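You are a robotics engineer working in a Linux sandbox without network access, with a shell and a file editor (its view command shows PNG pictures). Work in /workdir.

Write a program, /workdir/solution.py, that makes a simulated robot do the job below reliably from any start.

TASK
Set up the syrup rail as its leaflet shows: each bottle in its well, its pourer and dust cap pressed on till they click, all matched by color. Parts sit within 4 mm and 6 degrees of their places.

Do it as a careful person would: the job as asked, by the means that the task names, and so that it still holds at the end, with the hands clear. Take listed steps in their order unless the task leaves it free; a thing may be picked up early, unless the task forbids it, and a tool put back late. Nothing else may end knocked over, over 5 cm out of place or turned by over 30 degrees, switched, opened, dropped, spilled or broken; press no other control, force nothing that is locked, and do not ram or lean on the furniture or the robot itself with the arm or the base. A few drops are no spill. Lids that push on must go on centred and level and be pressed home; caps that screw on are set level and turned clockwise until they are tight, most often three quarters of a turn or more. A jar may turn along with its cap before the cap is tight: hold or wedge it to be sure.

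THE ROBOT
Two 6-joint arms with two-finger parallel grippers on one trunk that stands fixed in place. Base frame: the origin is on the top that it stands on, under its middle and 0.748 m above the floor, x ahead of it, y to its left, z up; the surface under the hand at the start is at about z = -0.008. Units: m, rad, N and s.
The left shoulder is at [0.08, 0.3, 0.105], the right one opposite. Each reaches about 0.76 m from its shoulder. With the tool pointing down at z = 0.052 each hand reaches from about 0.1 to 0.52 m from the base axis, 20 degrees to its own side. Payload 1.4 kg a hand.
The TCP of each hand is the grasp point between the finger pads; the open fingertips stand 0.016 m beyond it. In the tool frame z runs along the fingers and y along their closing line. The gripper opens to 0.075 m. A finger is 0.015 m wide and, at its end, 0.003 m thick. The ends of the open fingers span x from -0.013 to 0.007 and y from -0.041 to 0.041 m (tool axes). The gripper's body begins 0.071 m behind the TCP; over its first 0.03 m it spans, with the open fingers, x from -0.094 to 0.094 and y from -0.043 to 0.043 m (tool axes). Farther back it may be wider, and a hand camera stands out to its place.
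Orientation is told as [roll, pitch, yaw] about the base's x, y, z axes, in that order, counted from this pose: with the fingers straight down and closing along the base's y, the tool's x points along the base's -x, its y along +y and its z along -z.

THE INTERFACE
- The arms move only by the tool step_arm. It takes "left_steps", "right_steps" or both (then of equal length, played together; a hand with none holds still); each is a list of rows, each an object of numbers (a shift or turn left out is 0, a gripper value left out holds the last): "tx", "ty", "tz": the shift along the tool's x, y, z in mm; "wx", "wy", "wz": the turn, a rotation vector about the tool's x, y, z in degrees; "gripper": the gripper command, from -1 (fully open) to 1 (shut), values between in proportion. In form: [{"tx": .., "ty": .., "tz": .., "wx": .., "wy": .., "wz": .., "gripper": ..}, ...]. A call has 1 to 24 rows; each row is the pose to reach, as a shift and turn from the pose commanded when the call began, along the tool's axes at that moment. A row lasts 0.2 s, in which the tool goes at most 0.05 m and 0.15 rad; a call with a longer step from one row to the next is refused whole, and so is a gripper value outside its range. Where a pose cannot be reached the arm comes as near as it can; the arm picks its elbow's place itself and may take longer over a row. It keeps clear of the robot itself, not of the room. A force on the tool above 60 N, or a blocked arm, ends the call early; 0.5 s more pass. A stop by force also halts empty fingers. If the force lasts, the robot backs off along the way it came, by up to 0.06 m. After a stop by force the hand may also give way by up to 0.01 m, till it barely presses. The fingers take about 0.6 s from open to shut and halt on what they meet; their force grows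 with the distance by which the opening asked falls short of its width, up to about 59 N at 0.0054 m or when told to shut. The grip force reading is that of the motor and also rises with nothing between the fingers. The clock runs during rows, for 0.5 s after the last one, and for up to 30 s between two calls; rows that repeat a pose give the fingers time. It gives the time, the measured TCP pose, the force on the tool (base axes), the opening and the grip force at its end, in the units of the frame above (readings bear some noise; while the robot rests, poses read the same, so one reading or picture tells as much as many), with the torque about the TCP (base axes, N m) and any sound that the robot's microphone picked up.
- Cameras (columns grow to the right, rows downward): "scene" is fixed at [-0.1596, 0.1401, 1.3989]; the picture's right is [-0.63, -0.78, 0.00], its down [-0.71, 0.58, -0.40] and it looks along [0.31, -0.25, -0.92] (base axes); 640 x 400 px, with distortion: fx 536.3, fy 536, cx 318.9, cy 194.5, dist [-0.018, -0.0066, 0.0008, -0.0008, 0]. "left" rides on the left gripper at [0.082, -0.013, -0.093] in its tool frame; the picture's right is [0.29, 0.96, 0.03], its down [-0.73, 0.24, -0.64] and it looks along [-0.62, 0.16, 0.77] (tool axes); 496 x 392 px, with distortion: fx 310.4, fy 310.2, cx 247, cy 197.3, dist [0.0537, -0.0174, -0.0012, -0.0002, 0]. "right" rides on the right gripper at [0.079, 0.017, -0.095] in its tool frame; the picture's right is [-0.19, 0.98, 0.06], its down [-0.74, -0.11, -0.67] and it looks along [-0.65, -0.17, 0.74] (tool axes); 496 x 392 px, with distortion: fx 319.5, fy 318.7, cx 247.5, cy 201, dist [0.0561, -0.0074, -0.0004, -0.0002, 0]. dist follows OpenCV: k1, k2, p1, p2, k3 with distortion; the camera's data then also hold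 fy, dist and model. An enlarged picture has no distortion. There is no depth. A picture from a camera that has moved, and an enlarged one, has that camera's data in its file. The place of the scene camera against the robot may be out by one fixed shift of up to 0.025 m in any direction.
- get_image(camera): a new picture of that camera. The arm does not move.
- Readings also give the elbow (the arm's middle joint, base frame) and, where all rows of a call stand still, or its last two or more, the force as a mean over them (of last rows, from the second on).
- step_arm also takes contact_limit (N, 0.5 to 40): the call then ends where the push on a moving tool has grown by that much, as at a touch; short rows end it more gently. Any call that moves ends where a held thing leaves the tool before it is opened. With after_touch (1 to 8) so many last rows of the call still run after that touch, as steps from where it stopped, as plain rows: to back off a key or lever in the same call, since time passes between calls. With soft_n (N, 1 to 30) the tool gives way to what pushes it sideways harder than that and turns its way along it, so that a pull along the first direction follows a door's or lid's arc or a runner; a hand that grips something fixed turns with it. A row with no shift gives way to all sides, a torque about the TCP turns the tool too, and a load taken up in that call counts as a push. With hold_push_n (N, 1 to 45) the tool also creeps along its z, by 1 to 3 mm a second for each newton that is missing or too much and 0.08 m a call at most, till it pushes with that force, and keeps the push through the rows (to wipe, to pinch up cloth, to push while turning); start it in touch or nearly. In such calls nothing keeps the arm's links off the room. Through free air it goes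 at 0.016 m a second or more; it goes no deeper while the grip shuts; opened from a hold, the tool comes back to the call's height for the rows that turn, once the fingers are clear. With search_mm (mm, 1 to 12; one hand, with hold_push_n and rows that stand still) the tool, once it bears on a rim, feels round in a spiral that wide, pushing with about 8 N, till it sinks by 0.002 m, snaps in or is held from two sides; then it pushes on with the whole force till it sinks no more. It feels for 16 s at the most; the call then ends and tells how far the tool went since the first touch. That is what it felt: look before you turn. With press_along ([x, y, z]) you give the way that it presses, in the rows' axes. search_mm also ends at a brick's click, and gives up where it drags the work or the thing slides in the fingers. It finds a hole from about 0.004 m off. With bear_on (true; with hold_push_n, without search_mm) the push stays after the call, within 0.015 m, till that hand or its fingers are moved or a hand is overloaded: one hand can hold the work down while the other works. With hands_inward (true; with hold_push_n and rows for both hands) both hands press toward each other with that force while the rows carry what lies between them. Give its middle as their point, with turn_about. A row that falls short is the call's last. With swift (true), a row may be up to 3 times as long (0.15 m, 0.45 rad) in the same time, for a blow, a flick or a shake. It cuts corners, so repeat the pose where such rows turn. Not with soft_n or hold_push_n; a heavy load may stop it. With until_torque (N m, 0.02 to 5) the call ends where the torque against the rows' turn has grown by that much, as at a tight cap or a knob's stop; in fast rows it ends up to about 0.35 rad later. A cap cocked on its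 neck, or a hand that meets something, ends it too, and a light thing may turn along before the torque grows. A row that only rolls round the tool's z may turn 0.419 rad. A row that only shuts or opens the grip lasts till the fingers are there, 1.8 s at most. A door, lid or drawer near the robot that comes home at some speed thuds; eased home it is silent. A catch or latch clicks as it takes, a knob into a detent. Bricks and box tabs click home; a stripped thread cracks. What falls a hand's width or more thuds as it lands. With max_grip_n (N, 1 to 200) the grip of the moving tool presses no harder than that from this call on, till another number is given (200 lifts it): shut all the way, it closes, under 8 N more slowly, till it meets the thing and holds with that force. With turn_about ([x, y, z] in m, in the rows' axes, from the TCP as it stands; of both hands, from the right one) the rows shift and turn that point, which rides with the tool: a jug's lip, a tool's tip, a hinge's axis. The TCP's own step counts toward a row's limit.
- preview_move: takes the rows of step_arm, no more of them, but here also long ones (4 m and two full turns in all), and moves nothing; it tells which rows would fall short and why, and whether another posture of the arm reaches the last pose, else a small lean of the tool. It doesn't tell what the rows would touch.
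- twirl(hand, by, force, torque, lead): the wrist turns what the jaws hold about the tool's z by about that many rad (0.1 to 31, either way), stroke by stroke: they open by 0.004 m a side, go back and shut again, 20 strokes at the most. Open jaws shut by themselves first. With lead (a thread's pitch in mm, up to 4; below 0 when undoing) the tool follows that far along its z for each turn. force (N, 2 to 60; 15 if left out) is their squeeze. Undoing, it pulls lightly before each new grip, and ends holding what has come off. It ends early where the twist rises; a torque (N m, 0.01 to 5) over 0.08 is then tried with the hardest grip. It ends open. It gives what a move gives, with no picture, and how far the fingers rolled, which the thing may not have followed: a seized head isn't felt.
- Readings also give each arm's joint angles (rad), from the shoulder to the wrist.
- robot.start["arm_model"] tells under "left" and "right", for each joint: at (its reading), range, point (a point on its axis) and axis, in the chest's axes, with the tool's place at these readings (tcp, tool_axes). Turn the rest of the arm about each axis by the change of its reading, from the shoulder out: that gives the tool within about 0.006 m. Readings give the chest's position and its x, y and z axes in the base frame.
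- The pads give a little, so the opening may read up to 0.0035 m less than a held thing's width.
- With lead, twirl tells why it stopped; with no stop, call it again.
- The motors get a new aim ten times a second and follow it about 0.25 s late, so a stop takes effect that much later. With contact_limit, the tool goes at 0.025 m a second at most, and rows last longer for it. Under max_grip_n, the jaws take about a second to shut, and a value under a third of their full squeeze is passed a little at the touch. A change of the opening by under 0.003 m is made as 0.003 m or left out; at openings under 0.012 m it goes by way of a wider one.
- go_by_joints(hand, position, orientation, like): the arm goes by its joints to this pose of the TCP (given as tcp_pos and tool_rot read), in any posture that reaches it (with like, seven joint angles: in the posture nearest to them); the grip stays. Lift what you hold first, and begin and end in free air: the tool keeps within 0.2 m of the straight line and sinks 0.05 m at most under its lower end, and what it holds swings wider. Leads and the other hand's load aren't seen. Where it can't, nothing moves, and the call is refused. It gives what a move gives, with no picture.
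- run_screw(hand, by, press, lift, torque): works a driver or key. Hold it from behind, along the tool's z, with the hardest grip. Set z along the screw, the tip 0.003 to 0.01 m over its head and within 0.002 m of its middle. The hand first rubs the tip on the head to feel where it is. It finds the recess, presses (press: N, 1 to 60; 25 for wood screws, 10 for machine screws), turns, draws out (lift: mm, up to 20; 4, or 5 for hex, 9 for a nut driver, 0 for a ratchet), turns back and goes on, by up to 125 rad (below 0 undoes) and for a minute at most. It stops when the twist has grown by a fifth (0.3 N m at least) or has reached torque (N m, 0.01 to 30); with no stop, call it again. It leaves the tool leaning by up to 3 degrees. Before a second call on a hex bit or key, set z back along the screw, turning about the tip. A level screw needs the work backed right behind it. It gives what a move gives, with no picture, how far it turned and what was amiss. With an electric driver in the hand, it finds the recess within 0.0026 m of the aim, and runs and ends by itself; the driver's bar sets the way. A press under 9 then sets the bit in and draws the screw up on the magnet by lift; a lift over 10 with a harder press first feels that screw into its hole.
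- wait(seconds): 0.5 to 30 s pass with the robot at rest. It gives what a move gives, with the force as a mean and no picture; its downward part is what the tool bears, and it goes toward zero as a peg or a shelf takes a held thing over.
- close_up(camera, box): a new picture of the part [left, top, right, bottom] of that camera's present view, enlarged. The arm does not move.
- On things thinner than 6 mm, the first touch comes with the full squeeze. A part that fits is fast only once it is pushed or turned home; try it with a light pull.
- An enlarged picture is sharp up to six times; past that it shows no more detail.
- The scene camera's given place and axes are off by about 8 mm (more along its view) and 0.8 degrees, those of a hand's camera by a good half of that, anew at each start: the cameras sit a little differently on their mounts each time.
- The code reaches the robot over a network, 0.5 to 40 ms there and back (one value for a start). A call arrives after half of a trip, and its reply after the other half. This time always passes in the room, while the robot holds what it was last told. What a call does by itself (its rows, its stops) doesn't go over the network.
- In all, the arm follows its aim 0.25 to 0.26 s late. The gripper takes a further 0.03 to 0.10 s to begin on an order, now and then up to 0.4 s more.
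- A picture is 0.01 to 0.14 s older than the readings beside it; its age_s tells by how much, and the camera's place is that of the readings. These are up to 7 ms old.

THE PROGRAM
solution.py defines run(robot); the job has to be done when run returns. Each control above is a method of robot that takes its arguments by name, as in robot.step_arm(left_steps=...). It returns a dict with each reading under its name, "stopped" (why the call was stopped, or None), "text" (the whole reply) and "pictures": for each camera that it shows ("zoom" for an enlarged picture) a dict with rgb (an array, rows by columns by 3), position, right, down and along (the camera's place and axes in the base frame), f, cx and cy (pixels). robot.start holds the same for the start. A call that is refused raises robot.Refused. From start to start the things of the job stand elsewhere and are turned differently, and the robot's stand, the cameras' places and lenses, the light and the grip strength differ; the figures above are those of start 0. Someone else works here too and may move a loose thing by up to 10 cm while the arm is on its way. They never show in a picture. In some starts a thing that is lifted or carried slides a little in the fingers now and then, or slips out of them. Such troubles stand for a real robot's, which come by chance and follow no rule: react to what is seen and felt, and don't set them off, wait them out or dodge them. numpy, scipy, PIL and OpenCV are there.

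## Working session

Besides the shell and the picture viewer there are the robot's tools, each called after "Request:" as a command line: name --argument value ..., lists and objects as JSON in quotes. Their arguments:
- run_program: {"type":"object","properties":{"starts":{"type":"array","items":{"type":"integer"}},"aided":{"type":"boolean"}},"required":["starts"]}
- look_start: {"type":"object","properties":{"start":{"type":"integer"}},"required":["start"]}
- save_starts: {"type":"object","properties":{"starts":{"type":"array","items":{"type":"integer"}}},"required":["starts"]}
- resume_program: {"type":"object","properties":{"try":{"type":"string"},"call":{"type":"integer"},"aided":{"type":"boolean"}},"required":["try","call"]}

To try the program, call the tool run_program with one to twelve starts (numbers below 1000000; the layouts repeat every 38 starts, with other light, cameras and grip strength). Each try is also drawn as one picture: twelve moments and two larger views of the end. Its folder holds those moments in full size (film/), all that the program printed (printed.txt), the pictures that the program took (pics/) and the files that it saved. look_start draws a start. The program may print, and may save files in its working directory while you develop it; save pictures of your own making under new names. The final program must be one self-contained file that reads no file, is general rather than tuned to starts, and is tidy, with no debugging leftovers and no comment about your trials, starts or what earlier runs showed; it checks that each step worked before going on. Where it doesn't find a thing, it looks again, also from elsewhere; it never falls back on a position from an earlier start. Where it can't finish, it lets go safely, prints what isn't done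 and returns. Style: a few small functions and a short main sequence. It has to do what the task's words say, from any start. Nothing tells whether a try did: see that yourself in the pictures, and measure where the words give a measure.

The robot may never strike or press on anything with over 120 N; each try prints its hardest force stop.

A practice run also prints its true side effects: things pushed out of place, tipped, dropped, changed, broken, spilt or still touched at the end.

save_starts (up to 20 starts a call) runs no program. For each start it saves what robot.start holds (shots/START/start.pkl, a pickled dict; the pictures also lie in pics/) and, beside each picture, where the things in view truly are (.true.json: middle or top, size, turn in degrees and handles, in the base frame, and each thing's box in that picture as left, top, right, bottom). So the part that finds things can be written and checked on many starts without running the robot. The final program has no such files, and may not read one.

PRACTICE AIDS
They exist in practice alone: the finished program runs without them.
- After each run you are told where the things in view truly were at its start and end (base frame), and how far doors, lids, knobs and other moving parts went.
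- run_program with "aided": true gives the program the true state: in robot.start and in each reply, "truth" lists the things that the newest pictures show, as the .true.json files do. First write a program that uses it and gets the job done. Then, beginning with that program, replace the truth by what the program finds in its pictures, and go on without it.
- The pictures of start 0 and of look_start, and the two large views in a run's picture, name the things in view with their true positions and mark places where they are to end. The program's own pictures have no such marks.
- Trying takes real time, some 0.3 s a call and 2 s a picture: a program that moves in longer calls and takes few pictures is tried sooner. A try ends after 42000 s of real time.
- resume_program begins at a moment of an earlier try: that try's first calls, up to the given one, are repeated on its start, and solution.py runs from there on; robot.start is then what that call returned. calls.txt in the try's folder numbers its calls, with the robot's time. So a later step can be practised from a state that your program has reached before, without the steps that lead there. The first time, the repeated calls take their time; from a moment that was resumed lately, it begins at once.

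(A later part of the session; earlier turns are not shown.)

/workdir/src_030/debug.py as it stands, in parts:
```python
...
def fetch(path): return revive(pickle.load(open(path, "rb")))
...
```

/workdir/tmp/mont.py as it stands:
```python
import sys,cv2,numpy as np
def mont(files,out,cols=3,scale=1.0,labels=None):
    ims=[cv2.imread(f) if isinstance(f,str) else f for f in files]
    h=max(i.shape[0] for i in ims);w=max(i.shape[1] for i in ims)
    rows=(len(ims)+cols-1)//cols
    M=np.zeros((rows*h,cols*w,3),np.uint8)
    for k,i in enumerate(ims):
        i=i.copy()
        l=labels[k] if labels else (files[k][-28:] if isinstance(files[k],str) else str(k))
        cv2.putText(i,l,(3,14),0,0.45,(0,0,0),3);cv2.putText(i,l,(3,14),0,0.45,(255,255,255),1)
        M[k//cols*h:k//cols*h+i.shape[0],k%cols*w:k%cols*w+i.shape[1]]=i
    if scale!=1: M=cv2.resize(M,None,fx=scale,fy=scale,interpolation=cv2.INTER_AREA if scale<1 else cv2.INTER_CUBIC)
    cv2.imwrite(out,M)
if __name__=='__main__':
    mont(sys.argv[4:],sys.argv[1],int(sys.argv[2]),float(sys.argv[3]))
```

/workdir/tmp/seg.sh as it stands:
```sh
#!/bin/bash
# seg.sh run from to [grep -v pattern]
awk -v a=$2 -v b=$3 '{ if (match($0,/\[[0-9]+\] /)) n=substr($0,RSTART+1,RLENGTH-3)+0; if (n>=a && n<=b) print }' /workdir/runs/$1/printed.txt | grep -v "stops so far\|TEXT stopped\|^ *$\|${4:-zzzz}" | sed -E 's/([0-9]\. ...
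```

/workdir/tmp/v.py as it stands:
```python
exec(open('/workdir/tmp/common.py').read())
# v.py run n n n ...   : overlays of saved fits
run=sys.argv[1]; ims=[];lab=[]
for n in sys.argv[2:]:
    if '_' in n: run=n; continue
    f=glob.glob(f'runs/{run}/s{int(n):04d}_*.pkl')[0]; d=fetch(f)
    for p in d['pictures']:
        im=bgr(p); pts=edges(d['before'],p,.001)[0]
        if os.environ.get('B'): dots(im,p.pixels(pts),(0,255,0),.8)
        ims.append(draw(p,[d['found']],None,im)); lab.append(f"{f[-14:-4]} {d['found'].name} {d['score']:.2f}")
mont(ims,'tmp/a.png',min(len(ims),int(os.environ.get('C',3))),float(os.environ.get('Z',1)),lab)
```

View /workdir/tmp/a.png

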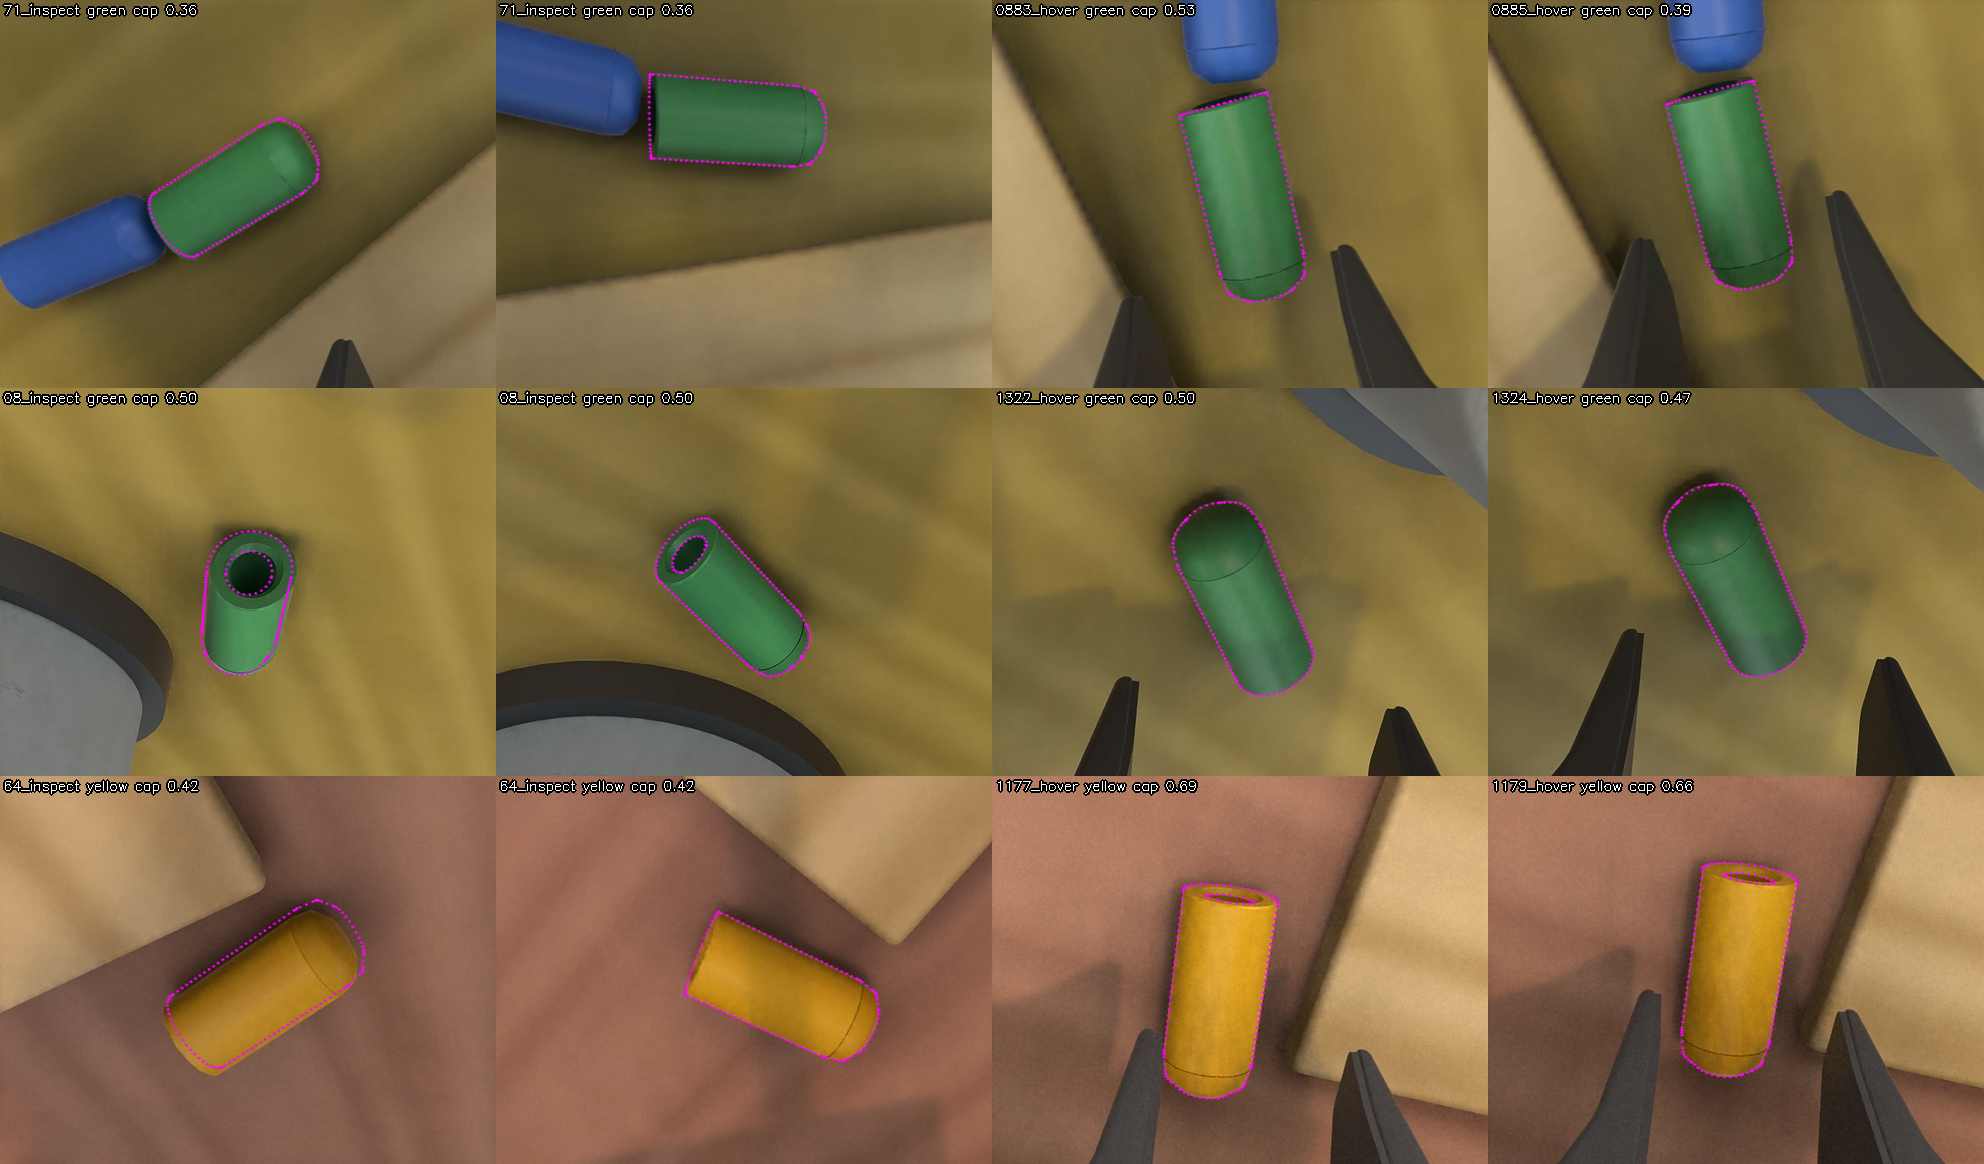

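```bash
cd /workdir && cat src/shapes.py src/see.py; cat tmp/map.py tmp/r.py
```

```text
# ---------------------------------------------------------------- shapes, and fitting them to pictures

ROOM, TINT, HOLE, BLACK, STEEL, GLASS, LIP, WOOD = range(8)
COLOURS = ("green", "red", "yellow", "blue")


def lathe(*rows, at=((0, 0),)):
    """Cone bands (x, y, z0, r0, z1, r1, material) from rows (z, radius, material up to there) in mm."""
    rows = [(z + 0.005 * i, *rest) for i, (z, *rest) in enumerate(rows)]
    return np.array([[x, y, *a[:2], *b[:2], 1000 * b[2]] for x, y in at for a, b in zip(rows, rows[1:])]) / 1000


WELLS = [(x, 0) for x in (-105, -35, 35, 105)]
RINGS = [(x, 50) for x in (-87, -29, 29, 87)]
PEGS = [(x, -50) for x in (-87, -29, 29, 87)]
PLATE = np.concatenate([np.linspace([0.12 * x, 0.1 * y, 0.008], [-0.12 * y, 0.1 * x, 0.008], 50, endpoint=False)
                        for x, y in ((1, 1), (-1, 1), (-1, -1), (1, -1))])
SHAPES = {
    "bottle": lathe((0, 0), (0, 22, GLASS), (3, 24, GLASS), (40, 24.25, GLASS), (88, 24.25, TINT), (92, 24, GLASS), (102, 21, GLASS),
                    (113, 12.5, GLASS), (135, 12.5, GLASS), (135, 9.5, GLASS), (112, 9, GLASS)),
    "pourer": lathe((0, 0), (0, 7, BLACK), (2.6, 8.5, BLACK), (19.2, 8.5, BLACK), (19.2, 13, TINT), (20.2, 14, TINT), (30.2, 14, TINT),
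                    (31.2, 13, TINT), (31.3, 5.8, TINT), (41, 5.8, STEEL), (41, 3.4, STEEL), (65, 3.2, STEEL), (66.9, 2.3, STEEL),
                    (66.9, 0, STEEL)),
    "cap": lathe((26, 0), (26, 3.6, HOLE), (0.8, 3.9, HOLE), (0, 4.7, TINT), (0, 7.17, TINT), (26.6, 7.17, TINT), (30, 6.55, TINT),
                 (31.9, 4.2, TINT), (31.9, 0, TINT)),
    "rail": lathe((45, 34), (45, 24.6, WOOD), (12, 24.6, BLACK), (12, 0, LIP), at=WELLS),
    "board": np.r_[lathe((8, 14), (28, 14, HOLE), (28, 8.8, WOOD), (8, 8.8, BLACK), (8, 0, BLACK), at=RINGS),
                   lathe((8, 3.3), (17, 3.3, HOLE), (17, 0, WOOD), at=PEGS)],
}
# The same things for keeping clear of them: middle and half sizes of cylinders and boxes, in mm.
BULK = {
    "bottle": [((0, 0, 53), (24, 53)), ((0, 0, 120), (13, 15))],
    "pourer": [((0, 0, 10), (8.6, 10)), ((0, 0, 25), (14, 6)), ((0, 0, 49), (4.5, 18))],
    "cap": [((0, 0, 16), (7.2, 16))],
    "rail": [((0, 0, 22), (145, 42, 23))],
    "board": [((0, 0, 4), (120, 100, 4))] + [((*at, 18), (14, 10)) for at in RINGS] + [((*at, 12), (3.3, 5)) for at in PEGS],
}


def tint(rgb, colour):
    """How strongly pixels show one of the four colours, from 0 to 1."""
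    r, g, b = np.moveaxis(np.asarray(rgb, np.float32), -1, 0)
    if colour == "yellow":
        return (2.4 * (np.minimum(g, 0.8 * r) - 1.3 * b) / (r + 200)).clip(0)
    main, rest, gain = {"red": (r, 1.6 * g, 1.5), "green": (g, 1.05 * np.maximum(r, b), 2.3),
                        "blue": (b, 1.1 * np.maximum(r, g), 2.2)}[colour]
    return (gain * (main - rest) / (main + 100)).clip(0)


def likeness(rgb, colour):
    """How much pixels look like each material."""
    light, dyed = np.log(rgb.max(-1) + 15) / 2, tint(rgb, colour or "red")
    pale = np.log(rgb.min(-1) + 15) - light
    cool = 0.6 * (1 + np.tanh(6 * np.log((rgb[..., 1] + 15) / (rgb[..., 0] + 15)) + 0.5)) * (1 - 4 * dyed).clip(0)
    return np.stack([0 * light, 1.5 * dyed, -light, -light, 0.3 * cool, cool, pale, 0 * light])


class Body:
    """A thing of known shape with its pose and its size factor."""

    def __init__(self, kind, colour, T, size):
        self.kind, self.colour, self.T, self.size = kind, colour, T, size

    @property
    def name(self):
        return f"{self.colour} {self.kind}" if self.colour else self.kind

    @property
    def upright(self):
        return self.T[2, 2] > 0.9

    def at(self, T):
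        return Body(self.kind, self.colour, T, self.size)

    def swollen(self):
        """A part made larger about its middle, to cover it in spite of small errors."""
        return Body(self.kind, self.colour, pose(self.T[:3, :3], self.point(-0.25 * SHAPES[self.kind][:, 4].max())), 1.5 * self.size)

    def point(self, z, x=0.0, y=0.0):
        return self.T[:3, :3] @ [x, y, z] * self.size + self.T[:3, 3]

    def span(self, low, high):
        """A few points round a part between two heights."""
        radius = max(half[0] for _, half in BULK[self.kind]) / 1000
        return np.array([self.point(z, x * radius, y * radius) for z in np.linspace(low, high, 3)
                         for x, y in ((1, 0), (0, 1), (-1, 0), (0, -1))])

    def solids(self):
        return [Solid(self.T, np.array(middle) * self.size / 1000, np.array(half) * self.size / 1000) for middle, half in BULK[self.kind]]

    def balls(self):
        """Balls (x, y, z, radius) that fill a part."""
        return np.array([[*self.point((middle[2] + z) / 1000), r * self.size / 1000] for middle, (r, half) in BULK[self.kind]
                         for z in np.linspace(-1, 1, 4) * max(half - 0.8 * r, 0)])

    def lowest(self):
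        """The point on which a part rests."""
        _, _, z, r = SHAPES[self.kind].T[:4]
        rim = self.T[:3, 3] + self.size * (z[:, None] * self.T[:3, 2] + r[:, None] * frame(UP, self.T[:3, 2], -UP)[:3, 0])
        return rim[rim[:, 2].argmin()]

    def hits(self, eye, rays):
        """Distance to the surface that each ray meets first, and its material."""
        x, y, z0, r0, z1, r1, material = SHAPES[self.kind].T
        ox, oy, oz = (eye - self.T[:3, 3]) @ self.T[:3, :3] / self.size
        dx, dy, dz = (rays @ self.T[:3, :3]).T[..., None]
        slope = (r1 - r0) / (z1 - z0)
        r = r0 + slope * (oz - z0)
        a, b = dx ** 2 + dy ** 2 - (slope * dz) ** 2, (ox - x) * dx + (oy - y) * dy - r * slope * dz
        square = b ** 2 - a * ((ox - x) ** 2 + (oy - y) ** 2 - r ** 2)
        far = (np.multiply.outer([-1, 1], np.sqrt(np.abs(square))) - b) / a
        far = np.where((square > 0) & (far > 0) & ((oz + far * dz - z0) * (oz + far * dz - z1) <= 0), far, np.inf).min(0)
        return far.min(1) * self.size, np.where(np.isfinite(far.min(1)), material[far.argmin(1)], ROOM).astype(int)

    def hides(self, eye, points):
        return self.hits(eye, unit(points - eye))[0] < np.linalg.norm(points - eye, axis=1)

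    def contour(self, eye):
        """Points on the edges that an eye sees, their normals, and the materials behind and ahead of them."""
        local_eye = (eye - self.T[:3, 3]) @ self.T[:3, :3] / self.size
        spacing = {"cap": 0.001, "pourer": 0.0014}.get(self.kind, 0.003)
        outline = PLATE if self.kind == "board" else PLATE[:0]
        points, tangents = [outline], [outline - np.roll(outline, 1, 0)]
        for x, y, z0, r0, z1, r1, material in SHAPES[self.kind]:
            turn = np.linspace(0, 2 * np.pi, int(2 * np.pi * r1 / spacing), endpoint=False)
            points.append(np.c_[x + r1 * np.cos(turn), y + r1 * np.sin(turn), z1 + 0 * turn])
            tangents.append(np.c_[-np.sin(turn), np.cos(turn), 0 * turn])
            ex, ey, ez = local_eye - [x, y, z0]
            grazing = (r0 + ez * (r1 - r0) / (z1 - z0)) / np.hypot(ex, ey)
            count = round(np.hypot(z1 - z0, r1 - r0) / spacing)
            for turn in np.arctan2(ey, ex) + np.arccos(grazing) * np.array([-1, 1]) if abs(grazing) < 1 and count else []:
                a, b = (np.array([x + r * np.cos(turn), y + r * np.sin(turn), z]) for z, r in ((z0, r0), (z1, r1)))
                points.append(a + (np.arange(count)[:, None] + 0.5) / count * (b - a))
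                tangents.append(np.tile(b - a, (count, 1)))
        points = carry(self.T, np.concatenate(points) * self.size)
        normals = unit(np.cross(points - eye, np.concatenate(tangents) @ self.T[:3, :3].T))
        sides = np.array([self.hits(eye, unit(points + step * normals - eye))[1] for step in (-4e-5, 4e-5)])
        real = (sides[0] != sides[1]) & ((self.kind != "rail") | (sides.min(0) != ROOM))
        real[:len(outline)] = True
        return points[real], normals[real], sides[:, real]


def in_sight(picture, points, others=()):
    """Which points are inside the picture and hidden neither by the camera's own hand nor by other bodies."""
    eye = picture.T[:3, 3]
    pixels = picture.pixels(points)
    seen = ((pixels > 3) & (pixels < np.array(picture.rgb.shape[1::-1]) - 4)).all(1)
    for block in [*picture.blocks, *others]:
        seen &= ~block.hides(eye, points)
    return seen


def sight_mask(picture, places):
    """The same as a mask for a fine grid of places (n, m, 3), with a margin."""
    coarse = places[2::5, 2::5]
    seen = in_sight(picture, coarse.reshape(-1, 3)).reshape(coarse.shape[:2])
    return cv2.resize(cv2.erode(seen.astype(np.uint8), np.ones((3, 3))), places.shape[1::-1])


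def profiles(body, picture, reach, others=()):
    """Contour points, their normals, steps along those, and at each step how sharp an edge is and how like the right one."""
    points, normals, sides = body.contour(picture.T[:3, 3])
    seen = in_sight(picture, points, others)
    pixel = np.linalg.norm(points - picture.T[:3, 3], axis=1).mean() / picture.f
    points, normals, sides = points[seen], normals[seen], sides[:, seen]
    step = max(reach / 10, 0.7 * pixel)
    steps = np.arange(-13, 14) * step
    along = unit(np.cross(normals, points - picture.T[:3, 3]))
    lines = points[:, None] + steps[:, None] * normals[:, None]
    rgb = np.mean([sample(picture.rgb, picture.pixels(lines + shift * step * along[:, None])) if seen.any() else lines
                   for shift in (-1.5, 0, 1.5)], 0)
    rise = lambda v: (v[:, 4:] + v[:, 3:-1] - v[:, 1:-3] - v[:, :-4]) / 2
    like, each = likeness(rgb, body.colour), np.arange(len(points))
    sharp = np.linalg.norm(rise(rgb), axis=-1)
    plain = np.isin(sides, (ROOM, STEEL, WOOD)).all(0)[:, None]
    clear = np.where(plain, sharp / 300, np.sqrt(rise(like[sides[1], each] - like[sides[0], each]).clip(0) * sharp / 200))
    return points, normals, steps[2:-2], sharp, clear


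def edges(body, picture, reach, others=()):
    """Contour points, their normals, how far along those the picture shows the edge, and how clearly (0 to 1)."""
    points, normals, steps, sharp, clear = profiles(body, picture, reach, others)
    each = np.arange(len(points))
    best = 1 + (clear * np.exp(-0.5 * (steps / reach) ** 2))[:, 1:-1].argmax(1)
    best = (best + np.argmax([sharp[each, best + k] for k in (-1, 0, 1)], 0) - 1).clip(1, 21)
    before, top, after = (sharp[each, best + k] for k in (-1, 0, 1))
    between = ((after - before) / np.maximum(4 * top - 2 * before - 2 * after, 1e-6)).clip(-1, 1)
    return points, normals, steps[best] + between * (steps[1] - steps[0]), np.tanh(clear[each, best] / 0.15) ** 2


def slide(body, pictures, reach, others=()):
    """The body shifted to where its outline as a whole meets the most edges."""
    shifts = np.array(list(itertools.product(np.linspace(-reach, reach, 21), repeat=3)))
    met = -0.06 * (shifts ** 2).sum(1) / reach ** 2
    for picture in pictures:
        _, normals, steps, _, clear = profiles(body, picture, reach, others)
        index = np.rint((shifts @ normals.T - steps[0]) / (steps[1] - steps[0])).astype(int).clip(0, len(steps) - 1)
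        met += (np.tanh(clear / 0.1) ** 2)[np.arange(len(clear)), index].sum(1) / (len(clear) + 10)
    return body.at(shifted(body.T, shifts[np.argmax(met)]))


def fit(body, pictures, reaches, spread=(0.02, 0.02, 0.02, 0.5, 0.5, 0.5, 0), others=(), play=0.0015):
    """The body moved so that its edges lie on those in the pictures, and the share of edges that then do.

    `spread` tells how well its shift, turn (own axes) and size are known. All cameras but the last may be off by `play`."""
    scale = np.r_[spread, np.full(3 * len(pictures) - 3, play), 0, 0, 0]
    x = np.zeros(len(scale))
    moved = body.at(body.T)
    for reach in reaches:
        rows, misses, weights = [], [], []
        for i, picture in enumerate(pictures):
            own = slice(7 + 3 * i, 10 + 3 * i)
            seen = moved.at(shifted(moved.T, (x * scale)[own]))
            points, normals, miss, clear = edges(seen, picture, reach, others)
            arm = points - seen.T[:3, 3]
            J = np.zeros((len(points), len(x)))
            J[:, :7] = np.c_[normals @ body.T[:3, :3], np.cross(arm, normals) @ body.T[:3, :3], (arm * normals).sum(1)]
            J[:, own] = normals
            rows.append(J * scale), misses.append(miss), weights.append(clear)
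        J, miss, clear = np.concatenate(rows), np.concatenate(misses), np.concatenate(weights)
        change = np.zeros(len(x))
        for tolerance in reach * np.array([1, 0.5, 0.3, 0.25]):
            agreement = clear / (1 + ((miss - J @ change) / tolerance) ** 2) ** 2
            weighted = J.T * agreement / (0.5 * reach) ** 2
            change = np.linalg.solve(weighted @ J + np.eye(len(x)), weighted @ miss - x)
        x += change
        moved = Body(body.kind, body.colour, body.T @ twist((x * scale)[:6]), body.size * (1 + x[6] * scale[6]))
    moved.shifts = (x * scale)[7:].reshape(-1, 3)
    return moved, agreement.sum() / (len(agreement) + 10)


def locate(body, pictures, reach, turn=(0, 0, 0), others=()):
    """The better `fit`: from where the body is, or after a search up to `reach` away."""
    return max((fit(guess, pictures, np.geomspace(0.22 * reach, 0.001, 4), [reach / 3] * 3 + [*turn, 0], others)
                for guess in (body, slide(body, pictures, reach, others))), key=lambda match: match[1])


# ---------------------------------------------------------------- recognising the parts

# Height of the middle of the coloured band, its radius, and the part's length.
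BAND = {"bottle": (0.064, 0.024, 0.135), "pourer": (0.0252, 0.014, 0.067), "cap": (0.0155, 0.0072, 0.032)}
PATCH = {"bottle": 0.0023, "pourer": 0.00042, "cap": 0.00042}
CUES = {"bottle": {TINT: 0.7, GLASS: 0.3}, "pourer": {TINT: 0.4, BLACK: 0.3, STEEL: 0.4}, "cap": {TINT: 0.7, HOLE: 0.3}}


def blobs(picture, colour):
    """Viewing ray and solid angle of each patch of a colour."""
    strength = cv2.GaussianBlur(tint(picture.rgb, colour), (0, 0), 1)
    contrast = cv2.morphologyEx(strength, cv2.MORPH_GRADIENT, np.ones((5, 5)))
    found = np.zeros((0, 3))
    for level in np.arange(0.2, 0.6, 0.05):
        mask = cv2.morphologyEx((strength > level).astype(np.uint8), cv2.MORPH_OPEN, np.ones((3, 3)))
        count, labels, stats, middles = cv2.connectedComponentsWithStats(mask)
        rim = mask > cv2.erode(mask, np.ones((3, 3)))
        crisp = np.bincount(labels[rim], np.minimum(contrast[rim], 0.2) - 0.1, count) > 0
        found = np.r_[found, np.c_[middles, stats[:, 4]][crisp]]
    rays = picture.rays(found[:, :2])
    return rays, found[:, 2] * (rays @ picture.T[:3, 2]) ** 3 / picture.f ** 2


def resemblance(body, picture, middle):
    """How well the body's materials match those in the picture around a place."""
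    eye = picture.T[:3, 3]
    grid = np.linspace(-0.65, 0.65, 26) * BAND[body.kind][2]
    points = carry(frame(middle, middle - eye), np.array([[x, y, 0] for x in grid for y in grid]))
    points = points[in_sight(picture, points)]
    if len(points) < 50:
        return 0.0
    like = likeness(sample(picture.rgb, picture.pixels(points[None])).astype(float), body.colour)[:, 0]
    found = body.hits(eye, unit(points - eye))[1]
    match = lambda mask, value: unit(mask - mask.mean()) @ unit(value - value.mean()) if mask.any() else 0.0
    beside = {cue: np.isin(found, (ROOM, cue)) for cue in CUES[body.kind]}
    return sum(weight * match(found[beside[cue]] == cue, like[cue, beside[cue]]) for cue, weight in CUES[body.kind].items())


def recognise(kind, colour, size, near, pictures):
    """The pose of a part whose coloured band is near a place, standing or lying, and how well it fits."""
    height, radius, length = BAND[kind]
    eyes, across = [near], [0.02 * np.eye(3)]
    for picture in pictures:
        eye = picture.T[:3, 3]
        rays, spans = blobs(picture, colour)
        if len(rays):
            ray = rays[np.argmin(np.abs(np.log(spans * np.sum((near - eye) ** 2) / PATCH[kind]))
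                                 + np.log(np.sum(np.cross(rays, near - eye) ** 2, 1) + 0.3 * PATCH[kind]))]
            eyes.append(eye), across.append(np.eye(3) - np.outer(ray, ray))

    def guess(axis):
        bulge = 0.8 * radius * (kind == "bottle") * unit(np.cross(axis, np.cross(eyes - near, axis)))
        place = np.linalg.solve(sum(across), np.einsum("nij,nj->i", across, eyes - bulge))
        return Body(kind, colour, frame(place - height * size * axis, axis), size)

    turns = np.arange(16) * np.pi / 8
    guesses = [guess(axis) for axis in unit(np.r_[[UP], np.c_[np.cos(turns), np.sin(turns), 0 * turns + 0.1 * (kind == "pourer")]])]
    middle = guesses[0].point(height)
    guesses[1:] = sorted(guesses[1:], key=lambda body: -sum(resemblance(body, p, middle) for p in pictures))
    reaches = np.sqrt(radius / 0.014) * np.array([0.005, 0.004, 0.003, 0.002, 0.0012, 0.0012])

    def refined(body):
        body, score = fit(body, pictures, reaches)
        stable = kind == "cap" or body.T[2, 2] > -0.8
        return body, stable * score * np.mean([resemblance(body, p, middle) for p in pictures])

    best = max((refined(body) for body in guesses[:4]), key=lambda found: found[1])
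    flipped = refined(best[0].at(best[0].T @ twist([0, 0, 2 * height * size, np.pi, 0, 0])))
    DEBUG['flip']=(best[1],flipped[1])
    return max(best, flipped, key=lambda found: found[1])


def sightings(pictures, colour, table, known):
    """Places on the table where the pictures agree on a patch of a colour, with its area, those pictures and how far they agree."""
    eyes, rays, spans, owner = [], [], [], []
    for i, picture in enumerate(pictures):
        eye = picture.T[:3, 3]
        ray, span = blobs(picture, colour)
        far = (table + 0.02 - eye[2]) / np.minimum(ray[:, 2], -0.01)
        good = (far < 0.9) & (np.abs(np.log(span * far ** 2 / 0.0007)) < 2.3) & in_sight(picture, eye + far[:, None] * ray, known)
        eyes += [eye] * good.sum()
        owner += [i] * good.sum()
        rays += list(ray[good])
        spans += list(span[good])
    if not rays:
        return []
    eyes, rays, spans, owner = map(np.array, (eyes, rays, spans, owner))
    places = np.concatenate([eyes + (table + z - eyes[:, 2:]) / rays[:, 2:] * rays for z in (0.014, 0.005, 0.024, 0.035, 0.05, 0.062, 0.075)])
    ways = places[:, None] - eyes
    areas = spans * (ways ** 2).sum(-1)
    near = np.exp(-(np.cross(ways, rays) ** 2).sum(-1) / (0.007 ** 2 + 0.15 * areas))
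    visible = np.array([in_sight(picture, places, known) for picture in pictures]).T
    found = []
    for _ in range(8):
        votes = np.array([(near * (owner == i)).max(1) for i in range(len(pictures))]).T
        best = np.argmax((votes - 0.3 * visible).sum(1))
        witnesses = [p for p, vote in zip(pictures, votes[best]) if vote > 0.2]
        if not witnesses:
            break
        witnesses.sort(key=lambda p: -np.linalg.norm((p.T[:3, 3] - places[best]) * [1.5, 1.5, 1]))
        used = near[best] > 0.15
        agreement = votes[best].sum() / (1 + np.maximum(votes[best], visible[best]).sum())
        found.append((places[best], np.percentile(areas[best, used], 80), witnesses[-3:], agreement))
        near[:, used] = 0
    return found


def find_parts(pictures, kinds, colour, table, size, known=()):
    """The best match for each of some kinds of part of one colour, no two in the same place and none on a known part."""
    known = [part.swollen() for part in known]
    matches = []
    for place, area, witnesses, agreement in sightings(pictures, colour, table, known):
        for kind in (kind for kind in kinds if 0.15 < area / PATCH[kind] < 2.5):
            body, score = recognise(kind, colour, size, place, witnesses)
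            score *= max(in_sight(picture, body.span(0, BAND[kind][2])).mean() for picture in witnesses)
            score *= np.exp(-((body.lowest()[2] - table - 0.006) / 0.03) ** 2)
            body.score = score * agreement
            if score > 0.05:
                matches.append((score * agreement, body, place))
    parts, taken = {}, []
    for _, body, place in sorted(matches, key=lambda match: -match[0]):
        if body.kind not in parts and all(np.linalg.norm(place - other) > 0.017 for other in taken):
            parts[body.kind] = body
            taken.append(place)
    DEBUG.setdefault("m", []).extend(matches)
    return list(parts.values())


# ---------------------------------------------------------------- recognising the rail and the board

CELL = 0.002
GROUND = np.stack(np.meshgrid(np.arange(-0.08, 0.76, CELL), np.arange(-0.88, 0.8, CELL), [0.0]), -1)[:, :, 0]


def from_above(picture, z):
    """The picture laid out on a level plane, and a mask of where it shows that plane."""
    seen = sight_mask(picture, GROUND + z * UP) * (unit(picture.T[:3, 3] - z * UP - GROUND)[..., 2] > 0.45)
    return sample(picture.rgb, picture.pixels(GROUND + z * UP)).astype(np.float32), seen


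def find_row(kind, pictures, table, size):
    """The rail or the pourer board, by its row of four round openings, and how well it fits."""
    holes, radius, top = {"rail": (WELLS, 0.0246, 0.045), "board": (RINGS, 0.0088, 0.028)}[kind]
    around = np.add.outer(1j * np.arange(-18, 19), np.arange(-18, 19)) * CELL
    ring = np.exp(-((np.abs(around) - radius * size) / 0.003) ** 2 + 2j * np.angle(around))
    total, count = 0.0, 0.7
    for picture in pictures:
        rgb, seen = from_above(picture, table + top * size)
        light = np.log(rgb.sum(-1) + 40)
        slope = cv2.Sobel(light, -1, 1, 0) + 1j * cv2.Sobel(light, -1, 0, 1)
        field = seen * slope ** 2 / (np.abs(slope) ** 2 + 0.3)
        roundness = cv2.filter2D(field.real, -1, ring.real) + cv2.filter2D(field.imag, -1, ring.imag)
        total, count = total + cv2.dilate(roundness, np.ones((7, 7))) * seen, count + seen
    votes = cv2.GaussianBlur(total / count, (0, 0), 2)
    peaks = np.argwhere(votes == cv2.dilate(votes, np.ones((15, 15))))
    peaks = peaks[np.argsort(-votes[tuple(peaks.T)])[:30]]
    pitch = (holes[1][0] - holes[0][0]) * size / 1000
    rows = np.array([a + np.outer(np.arange(4) - i, b - a) / (j - i) for a, b in itertools.combinations(peaks, 2)
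                     for i, j in itertools.combinations(range(4), 2) if abs(np.linalg.norm(b - a) * CELL / (j - i) / pitch - 1) < 0.13])
    if not len(rows):
        return None, 0.0
    found = []
    best = sample(GROUND, rows[np.argsort(-np.sqrt(sample(votes, rows[..., ::-1]).clip(0)).sum(1))[:3], ::3, ::-1])
    for ends in np.r_[best, best[:, ::-1]]:
        T = frame(ends.mean(0) + table * UP, UP, ends[1] - ends[0]) @ twist([0, -holes[0][1] * size / 1000, 0, 0, 0, 0])
        views = sorted(pictures, key=lambda p: in_sight(p, np.linspace(*ends, 8) + (table + top) * UP).sum()
                       / np.linalg.norm(p.T[:3, 3] - ends.mean(0)))[-4:]
        found.append(fit(Body(kind, None, T, size), views, (0.012, 0.01, 0.008, 0.005, 0.003, 0.003),
                         (0.02, 0.02, 0.02, 0.005, 0.005, 0.2, 0.05 * (kind == "rail")), play=0.003))
    return max(found, key=lambda match: match[1])


def label_patch(rail, well, side):
    """Points (1, n, 3) on the rail's flank where the label of a well would be."""
    x, z = np.meshgrid(WELLS[well][0] + np.arange(-24, 25, 3), np.arange(20, 38, 3))
    return carry(rail.T, np.c_[x.ravel(), np.full(x.size, 42 * side), z.ravel()] * rail.size / 1000)[None]


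def read_labels(rail, pictures):
    """The colours of the wells in their order along the rail, or None if its labels were not seen well."""
    votes = np.zeros((2, 4, 4))
    for picture, side, well in itertools.product(pictures, (0, 1), range(4)):
        patch = label_patch(rail, well, 2 * side - 1)
        if unit(picture.T[:3, 3] - patch[0, 0]) @ rail.T[:3, 1] * (2 * side - 1) > 0.15 and in_sight(picture, patch[0]).all():
            on, above = (sample(picture.rgb, picture.pixels(patch + lift * UP)) for lift in (0, 0.04))
            seen = [np.percentile(tint(on, colour), 60) - np.percentile(tint(above, colour), 60) for colour in COLOURS]
            votes[side, well] = np.maximum(votes[side, well], np.clip(seen, 0, 0.3))
    ranking = sorted((votes[:, range(4), order].sum(1).max(), order) for order in itertools.permutations(range(4)))
    log("labels", ranking[-2:])
    return [COLOURS[i] for i in ranking[-1][1]] if ranking[-1][0] > max(0.55, ranking[-2][0] + 0.12) else None


def find_heaps(pictures, table, things):
    """Solids over the large patches of cloth on the table."""
    views = [from_above(picture, table + 0.02) for picture in pictures]
    share = sum((tint(rgb, "green") > 0.05) * seen for rgb, seen in views) / (sum(seen for _, seen in views) + 0.1)
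    for thing in things:
        share[np.linalg.norm(GROUND[..., :2] - thing.point(0.05)[:2], axis=-1) < 0.07] = 0
    mask = cv2.morphologyEx((cv2.blur(share, (9, 9)) > 0.7).astype(np.uint8), cv2.MORPH_OPEN, np.ones((29, 29)))
    heaps = []
    for outline in cv2.findContours(mask, cv2.RETR_EXTERNAL, cv2.CHAIN_APPROX_SIMPLE)[0]:
        columns, rows = cv2.approxPolyDP(cv2.convexHull(outline), 4, True)[:, 0].T
        foot = GROUND[rows, columns] + table * UP
        heaps.append(Hull(np.r_[foot, foot + 0.05 * UP, 0.7 * foot + 0.3 * foot.mean(0) + 0.15 * UP]))
    return heaps


def clutter(pictures, table):
    """For each cell of the ground, its distance from anything but bare table."""
    views = [from_above(picture, table) for picture in pictures]
    odd = 0.0
    for rgb, seen in views:
        shade = cv2.GaussianBlur(np.log(rgb + 25), (0, 0), 1)
        edge = np.linalg.norm(cv2.morphologyEx(shade, cv2.MORPH_GRADIENT, np.ones((3, 3))), axis=-1)
        odd = odd + cv2.dilate(((edge > 0.22) * seen).astype(np.uint8), np.ones((5, 5)))
    count = sum(seen for _, seen in views)
    _, labels, stats, _ = cv2.connectedComponentsWithStats((odd < 0.4 * count).astype(np.uint8))
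    return cv2.distanceTransform((labels > 0).astype(np.uint8), cv2.DIST_L2, 3) * CELL
exec(open('/workdir/tmp/r.py').read())
def sweep_at(run,n): return fetch([x for x in sorted(glob.glob(f'/workdir/runs/{run}/sweep*.pkl')) if int(x[-8:-4])<=n][-1])
ims=[];lab=[]
for a in sys.argv[1:]:
    run,n=a.split(':'); r=room_at(run,int(n)); pics=sweep_at(run,int(n))
    if os.environ.get('N'):
        r.heaps=find_heaps(pics,r.table,[t for t in r.things.values() if t.colour=='green']); r.bare=clutter(pics,r.table)
    V=[from_above(p,r.table+.01) for p in pics]
    im=(sum(v*s[...,None] for v,s in V)/(sum(s for _,s in V)[...,None]+1e-3))[...,::-1].astype(np.uint8).copy()
    def out(m,c): cv2.drawContours(im,cv2.findContours(m.astype(np.uint8),cv2.RETR_LIST,1)[0],-1,c,1)
    for h in r.heaps+[r.leaflet]:
        for z in (.02,.13): out(h.distance(GROUND+(r.table+z)*UP)<0,(0,0,255))
    for t in r.things.values():
        for s in t.solids(): out(s.distance(GROUND+s.middle[2]*UP)<0,(255,0,255))
    out(r.bare>.05,(255,255,0))
    ims.append(np.ascontiguousarray(im.transpose(1,0,2)[::-1,::-1])); lab.append(a)
mont(ims,'tmp/a.png',min(2,len(ims)),float(os.environ.get('Z',.85)),lab)
exec(open('/workdir/tmp/common.py').read())
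def room_at(run,n):
    f=[x for x in sorted(glob.glob(f'/workdir/runs/{run}/room*.pkl')) if int(x[-8:-4])<=n][-1]; return fetch(f)
```

```bash
cd /workdir && Z=1.1 python tmp/map.py 030_start27:875 030_start25:1170 030_start27:1312 030_start25:1405; ls runs/030_start27/ | grep -v "pkl" | head; ls runs/030_start27/film
```

```text
calls.txt
film
film.png
pics
printed.txt
solution.py
00_0s.png
01_50s.png
02_114s.png
03_188s.png
04_306s.png
05_478s.png
06_727s.png
07_898s.png
08_1108s.png
09_1367s.png
10_1785s.png
11_2158s.png
```

View /workdir/tmp/a.png

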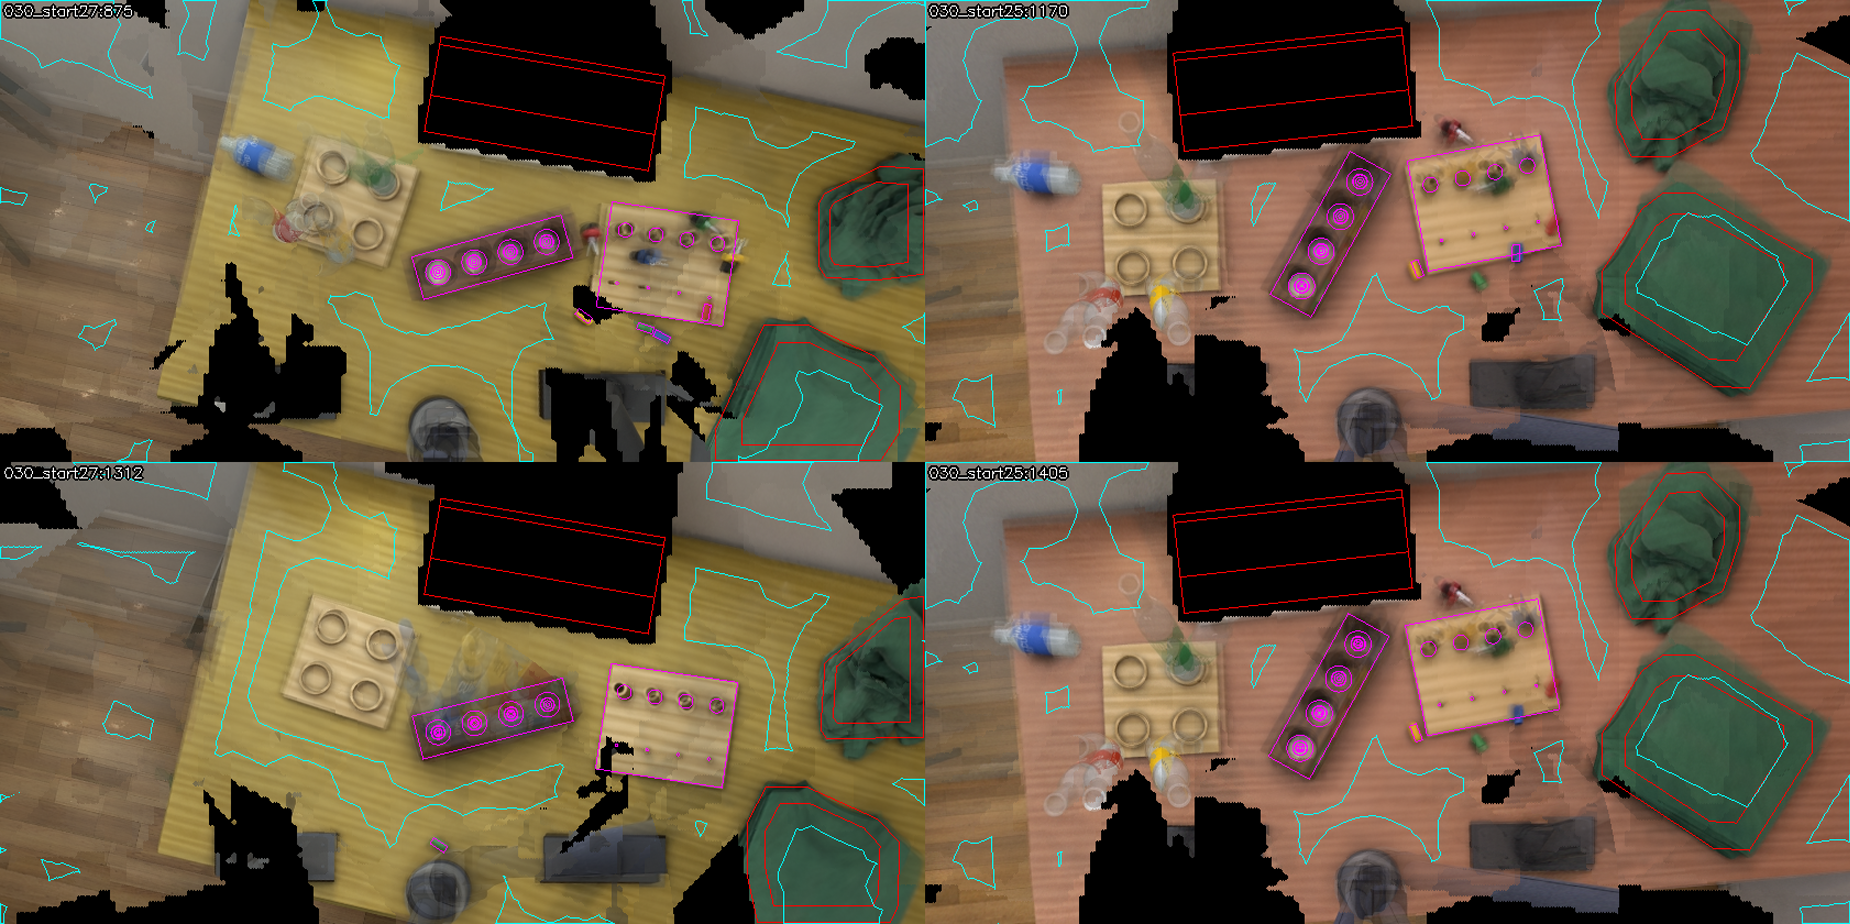

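```bash
cd /workdir && bash tmp/seg.sh 030_start8 475 490 | cut -c1-200; bash tmp/seg.sh 030_start17 247 262;  bash tmp/seg.sh 030_start23 786 800; bash tmp/seg.sh 030_start27 1115 1215 "pressed" | cut -c1-110
```

```text
 633 [475] MOVE green pourer right cost 1.3 tilt 40 (0.0, 0.0) up -> seat
 643 [482] hover green pourer 0.25 moved [ 1.9 0.6 -0.1] 0.7° err [ 4.5 7.2 -1. ]
 645 [484] hover green pourer 0.26 moved [ 0.1 0.1 -0. ] 0.3° err [ 4.6 7.3 -1. ]
 649 nudge 0.0 2.7 [-0.1 5.5 1.2 0.9 4.2 -1.1] [-0.8 0.1 2.0 0.5 1.0 -0.9] [ -7. -11. -25. -18. -30. -15. 5. 14. 14. 16. 8. 9.]
 650 nudge 0.0 6.8 [ -3.7 5.9 -18.02 0.4 -15.7 -1.9] [-0.8 0.1 2.0 0.5 0.9 -0.9] [ -7. -13. -16. -18. -22. -15. 5. 14. 14. 16. 8. 9.]
 650 at grip [5.3 4.1 0.9]
 650 width 40.9 29.17 0.0
 654 TROUBLE the fingers missed the green pourer
 308 [247] MOVE red bottle left cost 1.9 tilt -55 (0.0, 0.0) lying -> seat
 319 [255] hover red bottle 0.34 moved [0.4 0.6 0.5] 0.2° err [ 2.3 -1.4 -0.1]
 322 [257] hover red bottle 0.31 moved [-0.1 -0.1 0.2] 0.1° err [ 2.2 -1.4 0.1]
 324 nudge 0.0 3.6 [ 9.5 0.7 -2.3 20.7 5.7 3.3] [ 1.2 -0.5 2.6 0.7 2.1 1.0] [-10. -8. -22. -21. -12. -11. 9. 9. 17. 15. 17. 12.]
 326 nudge 0.0 4.1 [ 4.0 -1.6 -0.98 20.6 -0.1 1.7] [ 1.2 -0.5 2.6 0.7 2.1 1.0] [-12. -8. -22. -30. -12. -11. 9. 9. 18. 15. 17. 12.]
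 328 nudge 0.0 4.0 [ 0.43 -5.9 1.2 17.8 -4.7 0.3] [ 1.22 -0.55 2.6 0.7 2.1 1.0] [-12. -8. -22. -39. -12. -11. 9. 9. 17. 15. 17. 12.]
 328 at grip [-2.0 -3.35 0.8]
 328 width 56.8 45.0 0.1
 332 TROUBLE the fingers missed the red bottle
 1080 [786] MOVE yellow pourer right cost 3.3 tilt 100 (0.0, 0.0) lying -> [ 0.17 -0.0 0.0]
 1092 [793] hover yellow pourer 0.56 moved [ 0.1 -1.1 -0.1] 0.4° err [ -8.6 -13.1 -7. ]
 1094 [795] hover yellow pourer 0.58 moved [ 0. 0.2 -0.2] 0.1° err [ -8.6 -12.9 -7.2]
 1097 nudge 0.0 4.9 [ -1.49 -15.4 7.5 -1.0 -4.1 -4.61 ] [0. 0.7 1.11 1.11 1.6 0.86 ] [ -8. -30. -6. -6. -9. -10. 5. 21. 9. 10. 12. 12.]
 1100 nudge 0.0 4.1 [-1.3 1.2 10.6 -0.9 0.1 0.3] [0.0 0.78 1.1 1.1 1.7 0.8] [ -8. -30. -16. -6. -9. -10. 5. 25. 9. 11. 13. 12.]
 1100 at grip [-1.7 2.3 -2.9]
 1100 width 18.7 7.1 0.0
 1104 TROUBLE the fingers missed the yellow pourer
 1468 [1119] inspect blue cap 0.49 moved [ 0.3 0.5 -0.1] 2.5° err [-22.8 -1.9 5.6]
 1468 [1123] MOVE blue cap right cost 5.1 tilt 60 (0.0, 0.05) lying -> seat
 1482 [1131] hover blue cap 0.66 moved [-0.1 1. 0.7] 0.1° err [-22.9 -0.9 6.3]
 1484 [1133] hover blue cap 0.64 moved [-0.4 -0.8 -0.2] 0.3° err [-23.2 -1.7 6.1]
 1486 at grip [-0.1 -1.1 0.2]
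 1488 width 13.3 14.0 26.5
 1491 [1137] held blue cap 0.58 moved [-0.1 -0.3 -0.1] 0.2° err [-22.7 -1. 6.5]
 1503 [1145] rail blue pourer 0.47 moved [ 0.6 -0.8 -1.1] 0.0° err [-13.7 -0.5 -1.4]
 1508 [1150] held blue cap 0.36 moved [ 0.3 -0. 0.1] 0.2° err [-13.1 -1. -0.5]
 1508 [1151] aim blue pourer 0.57 moved [ 0.2 -0.6 0.5] 0.0° err [-13.5 -1.1 -0.9]
 1510 [1153] held blue cap 0.35 moved [0.2 0.2 0.1] 0.1° err [-13.7 -0. -0.1]
 1510 [1154] aim blue pourer 0.50 moved [-0.3 1.1 -0.9] 0.0° err [-13.8 -0. -1.8]
 1514 nudge 0.0 2.0 [-2.01 0.5 3.9 0.2 0.1 -0.4] [ 1.2 -0.2 1.9 0.5 2.36 0.6] [ -7. -18. -17. -20. -14. -12. 9
 1515 above [0 0] [-0.5 0.4 4.2] T [ 0.3 0.9 28. ] tilt 2
 1518 down [ -0.7 -0.2 -16.1] T [0.3 0.9 8. ] tilt 2
 1524 lowered [0.63 2.6 2.2] T [-0.9 0.3 1. ] tilt 3
 1525 [1166] spout blue pourer 0.29 moved [ 0.9 0.5 -1. ] 0.0° err [-15.8 -1.5 -2.9]
 1525 beside 0.2 -2.0 T [0. 0. 1.] tilt 3
 1526 [1169] spout blue pourer 0.29 moved [2.7 4.9 0.1] 0.0° err [-13.1 -0.1 -1.7]
 1526 beside 0.5 1.7 T [0. 0. 1.] tilt 3
 1544 after T [-0.9 0.3 1. ] tilt 3
 1548 [1187] MOVE blue cap right cost 1.1 tilt 20 (0.0, 0.05) up -> seat
 1559 [1196] hover blue cap 0.76 moved [-0.2 2. 1.3] 0.4° err [-15.8 -1. -1.6]
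 1561 [1198] hover blue cap 0.68 moved [ 0.9 -0.1 0.1] 0.1° err [-14.9 -1. -1.5]
 1563 at grip [ 0.03 0.3 -0.3]
 1564 width 13.0 14.0 57.0
 1583 TEXT heard: snap
 1587 after T [0. 0. 0.] tilt 0
```

```bash
cd /workdir && C=4 python tmp/v.py 030_start27 1133 1137 1145 1150 030_start17 257; cat > tmp/t1.py <<'E'
exec(open('/workdir/tmp/common.py').read())
for f in sorted(glob.glob('runs/030_start27/s1[12]*.pkl')):
    d=fetch(f); t=d['truth'].get('green cap'); print(f[-18:], t and (t['centre'], t.get('tilt')))
E
python tmp/t1.py
```

```text
/s1119_inspect.pkl ([0.185, -0.37, -0.002], 90)
27/s1131_hover.pkl ([0.185, -0.37, -0.002], 90)
27/s1133_hover.pkl ([0.185, -0.37, -0.002], 90)
t27/s1137_held.pkl ([0.184, -0.385, 0.038], 90)
t27/s1145_rail.pkl ([0.232, 0.047, 0.243], 2)
t27/s1150_held.pkl ([0.283, 0.002, 0.247], 3)
rt27/s1151_aim.pkl ([0.283, 0.002, 0.247], 3)
t27/s1153_held.pkl ([0.281, 0.006, 0.24], 4)
rt27/s1154_aim.pkl ([0.281, 0.006, 0.24], 4)
27/s1166_spout.pkl ([0.282, 0.007, 0.207], 5)
27/s1169_spout.pkl ([0.281, 0.009, 0.208], 4)
27/s1196_hover.pkl ([0.083, 0.001, -0.002], 90)
27/s1198_hover.pkl ([0.083, 0.001, -0.002], 90)
/s1226_inspect.pkl ([0.083, 0.001, -0.002], 90)
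```

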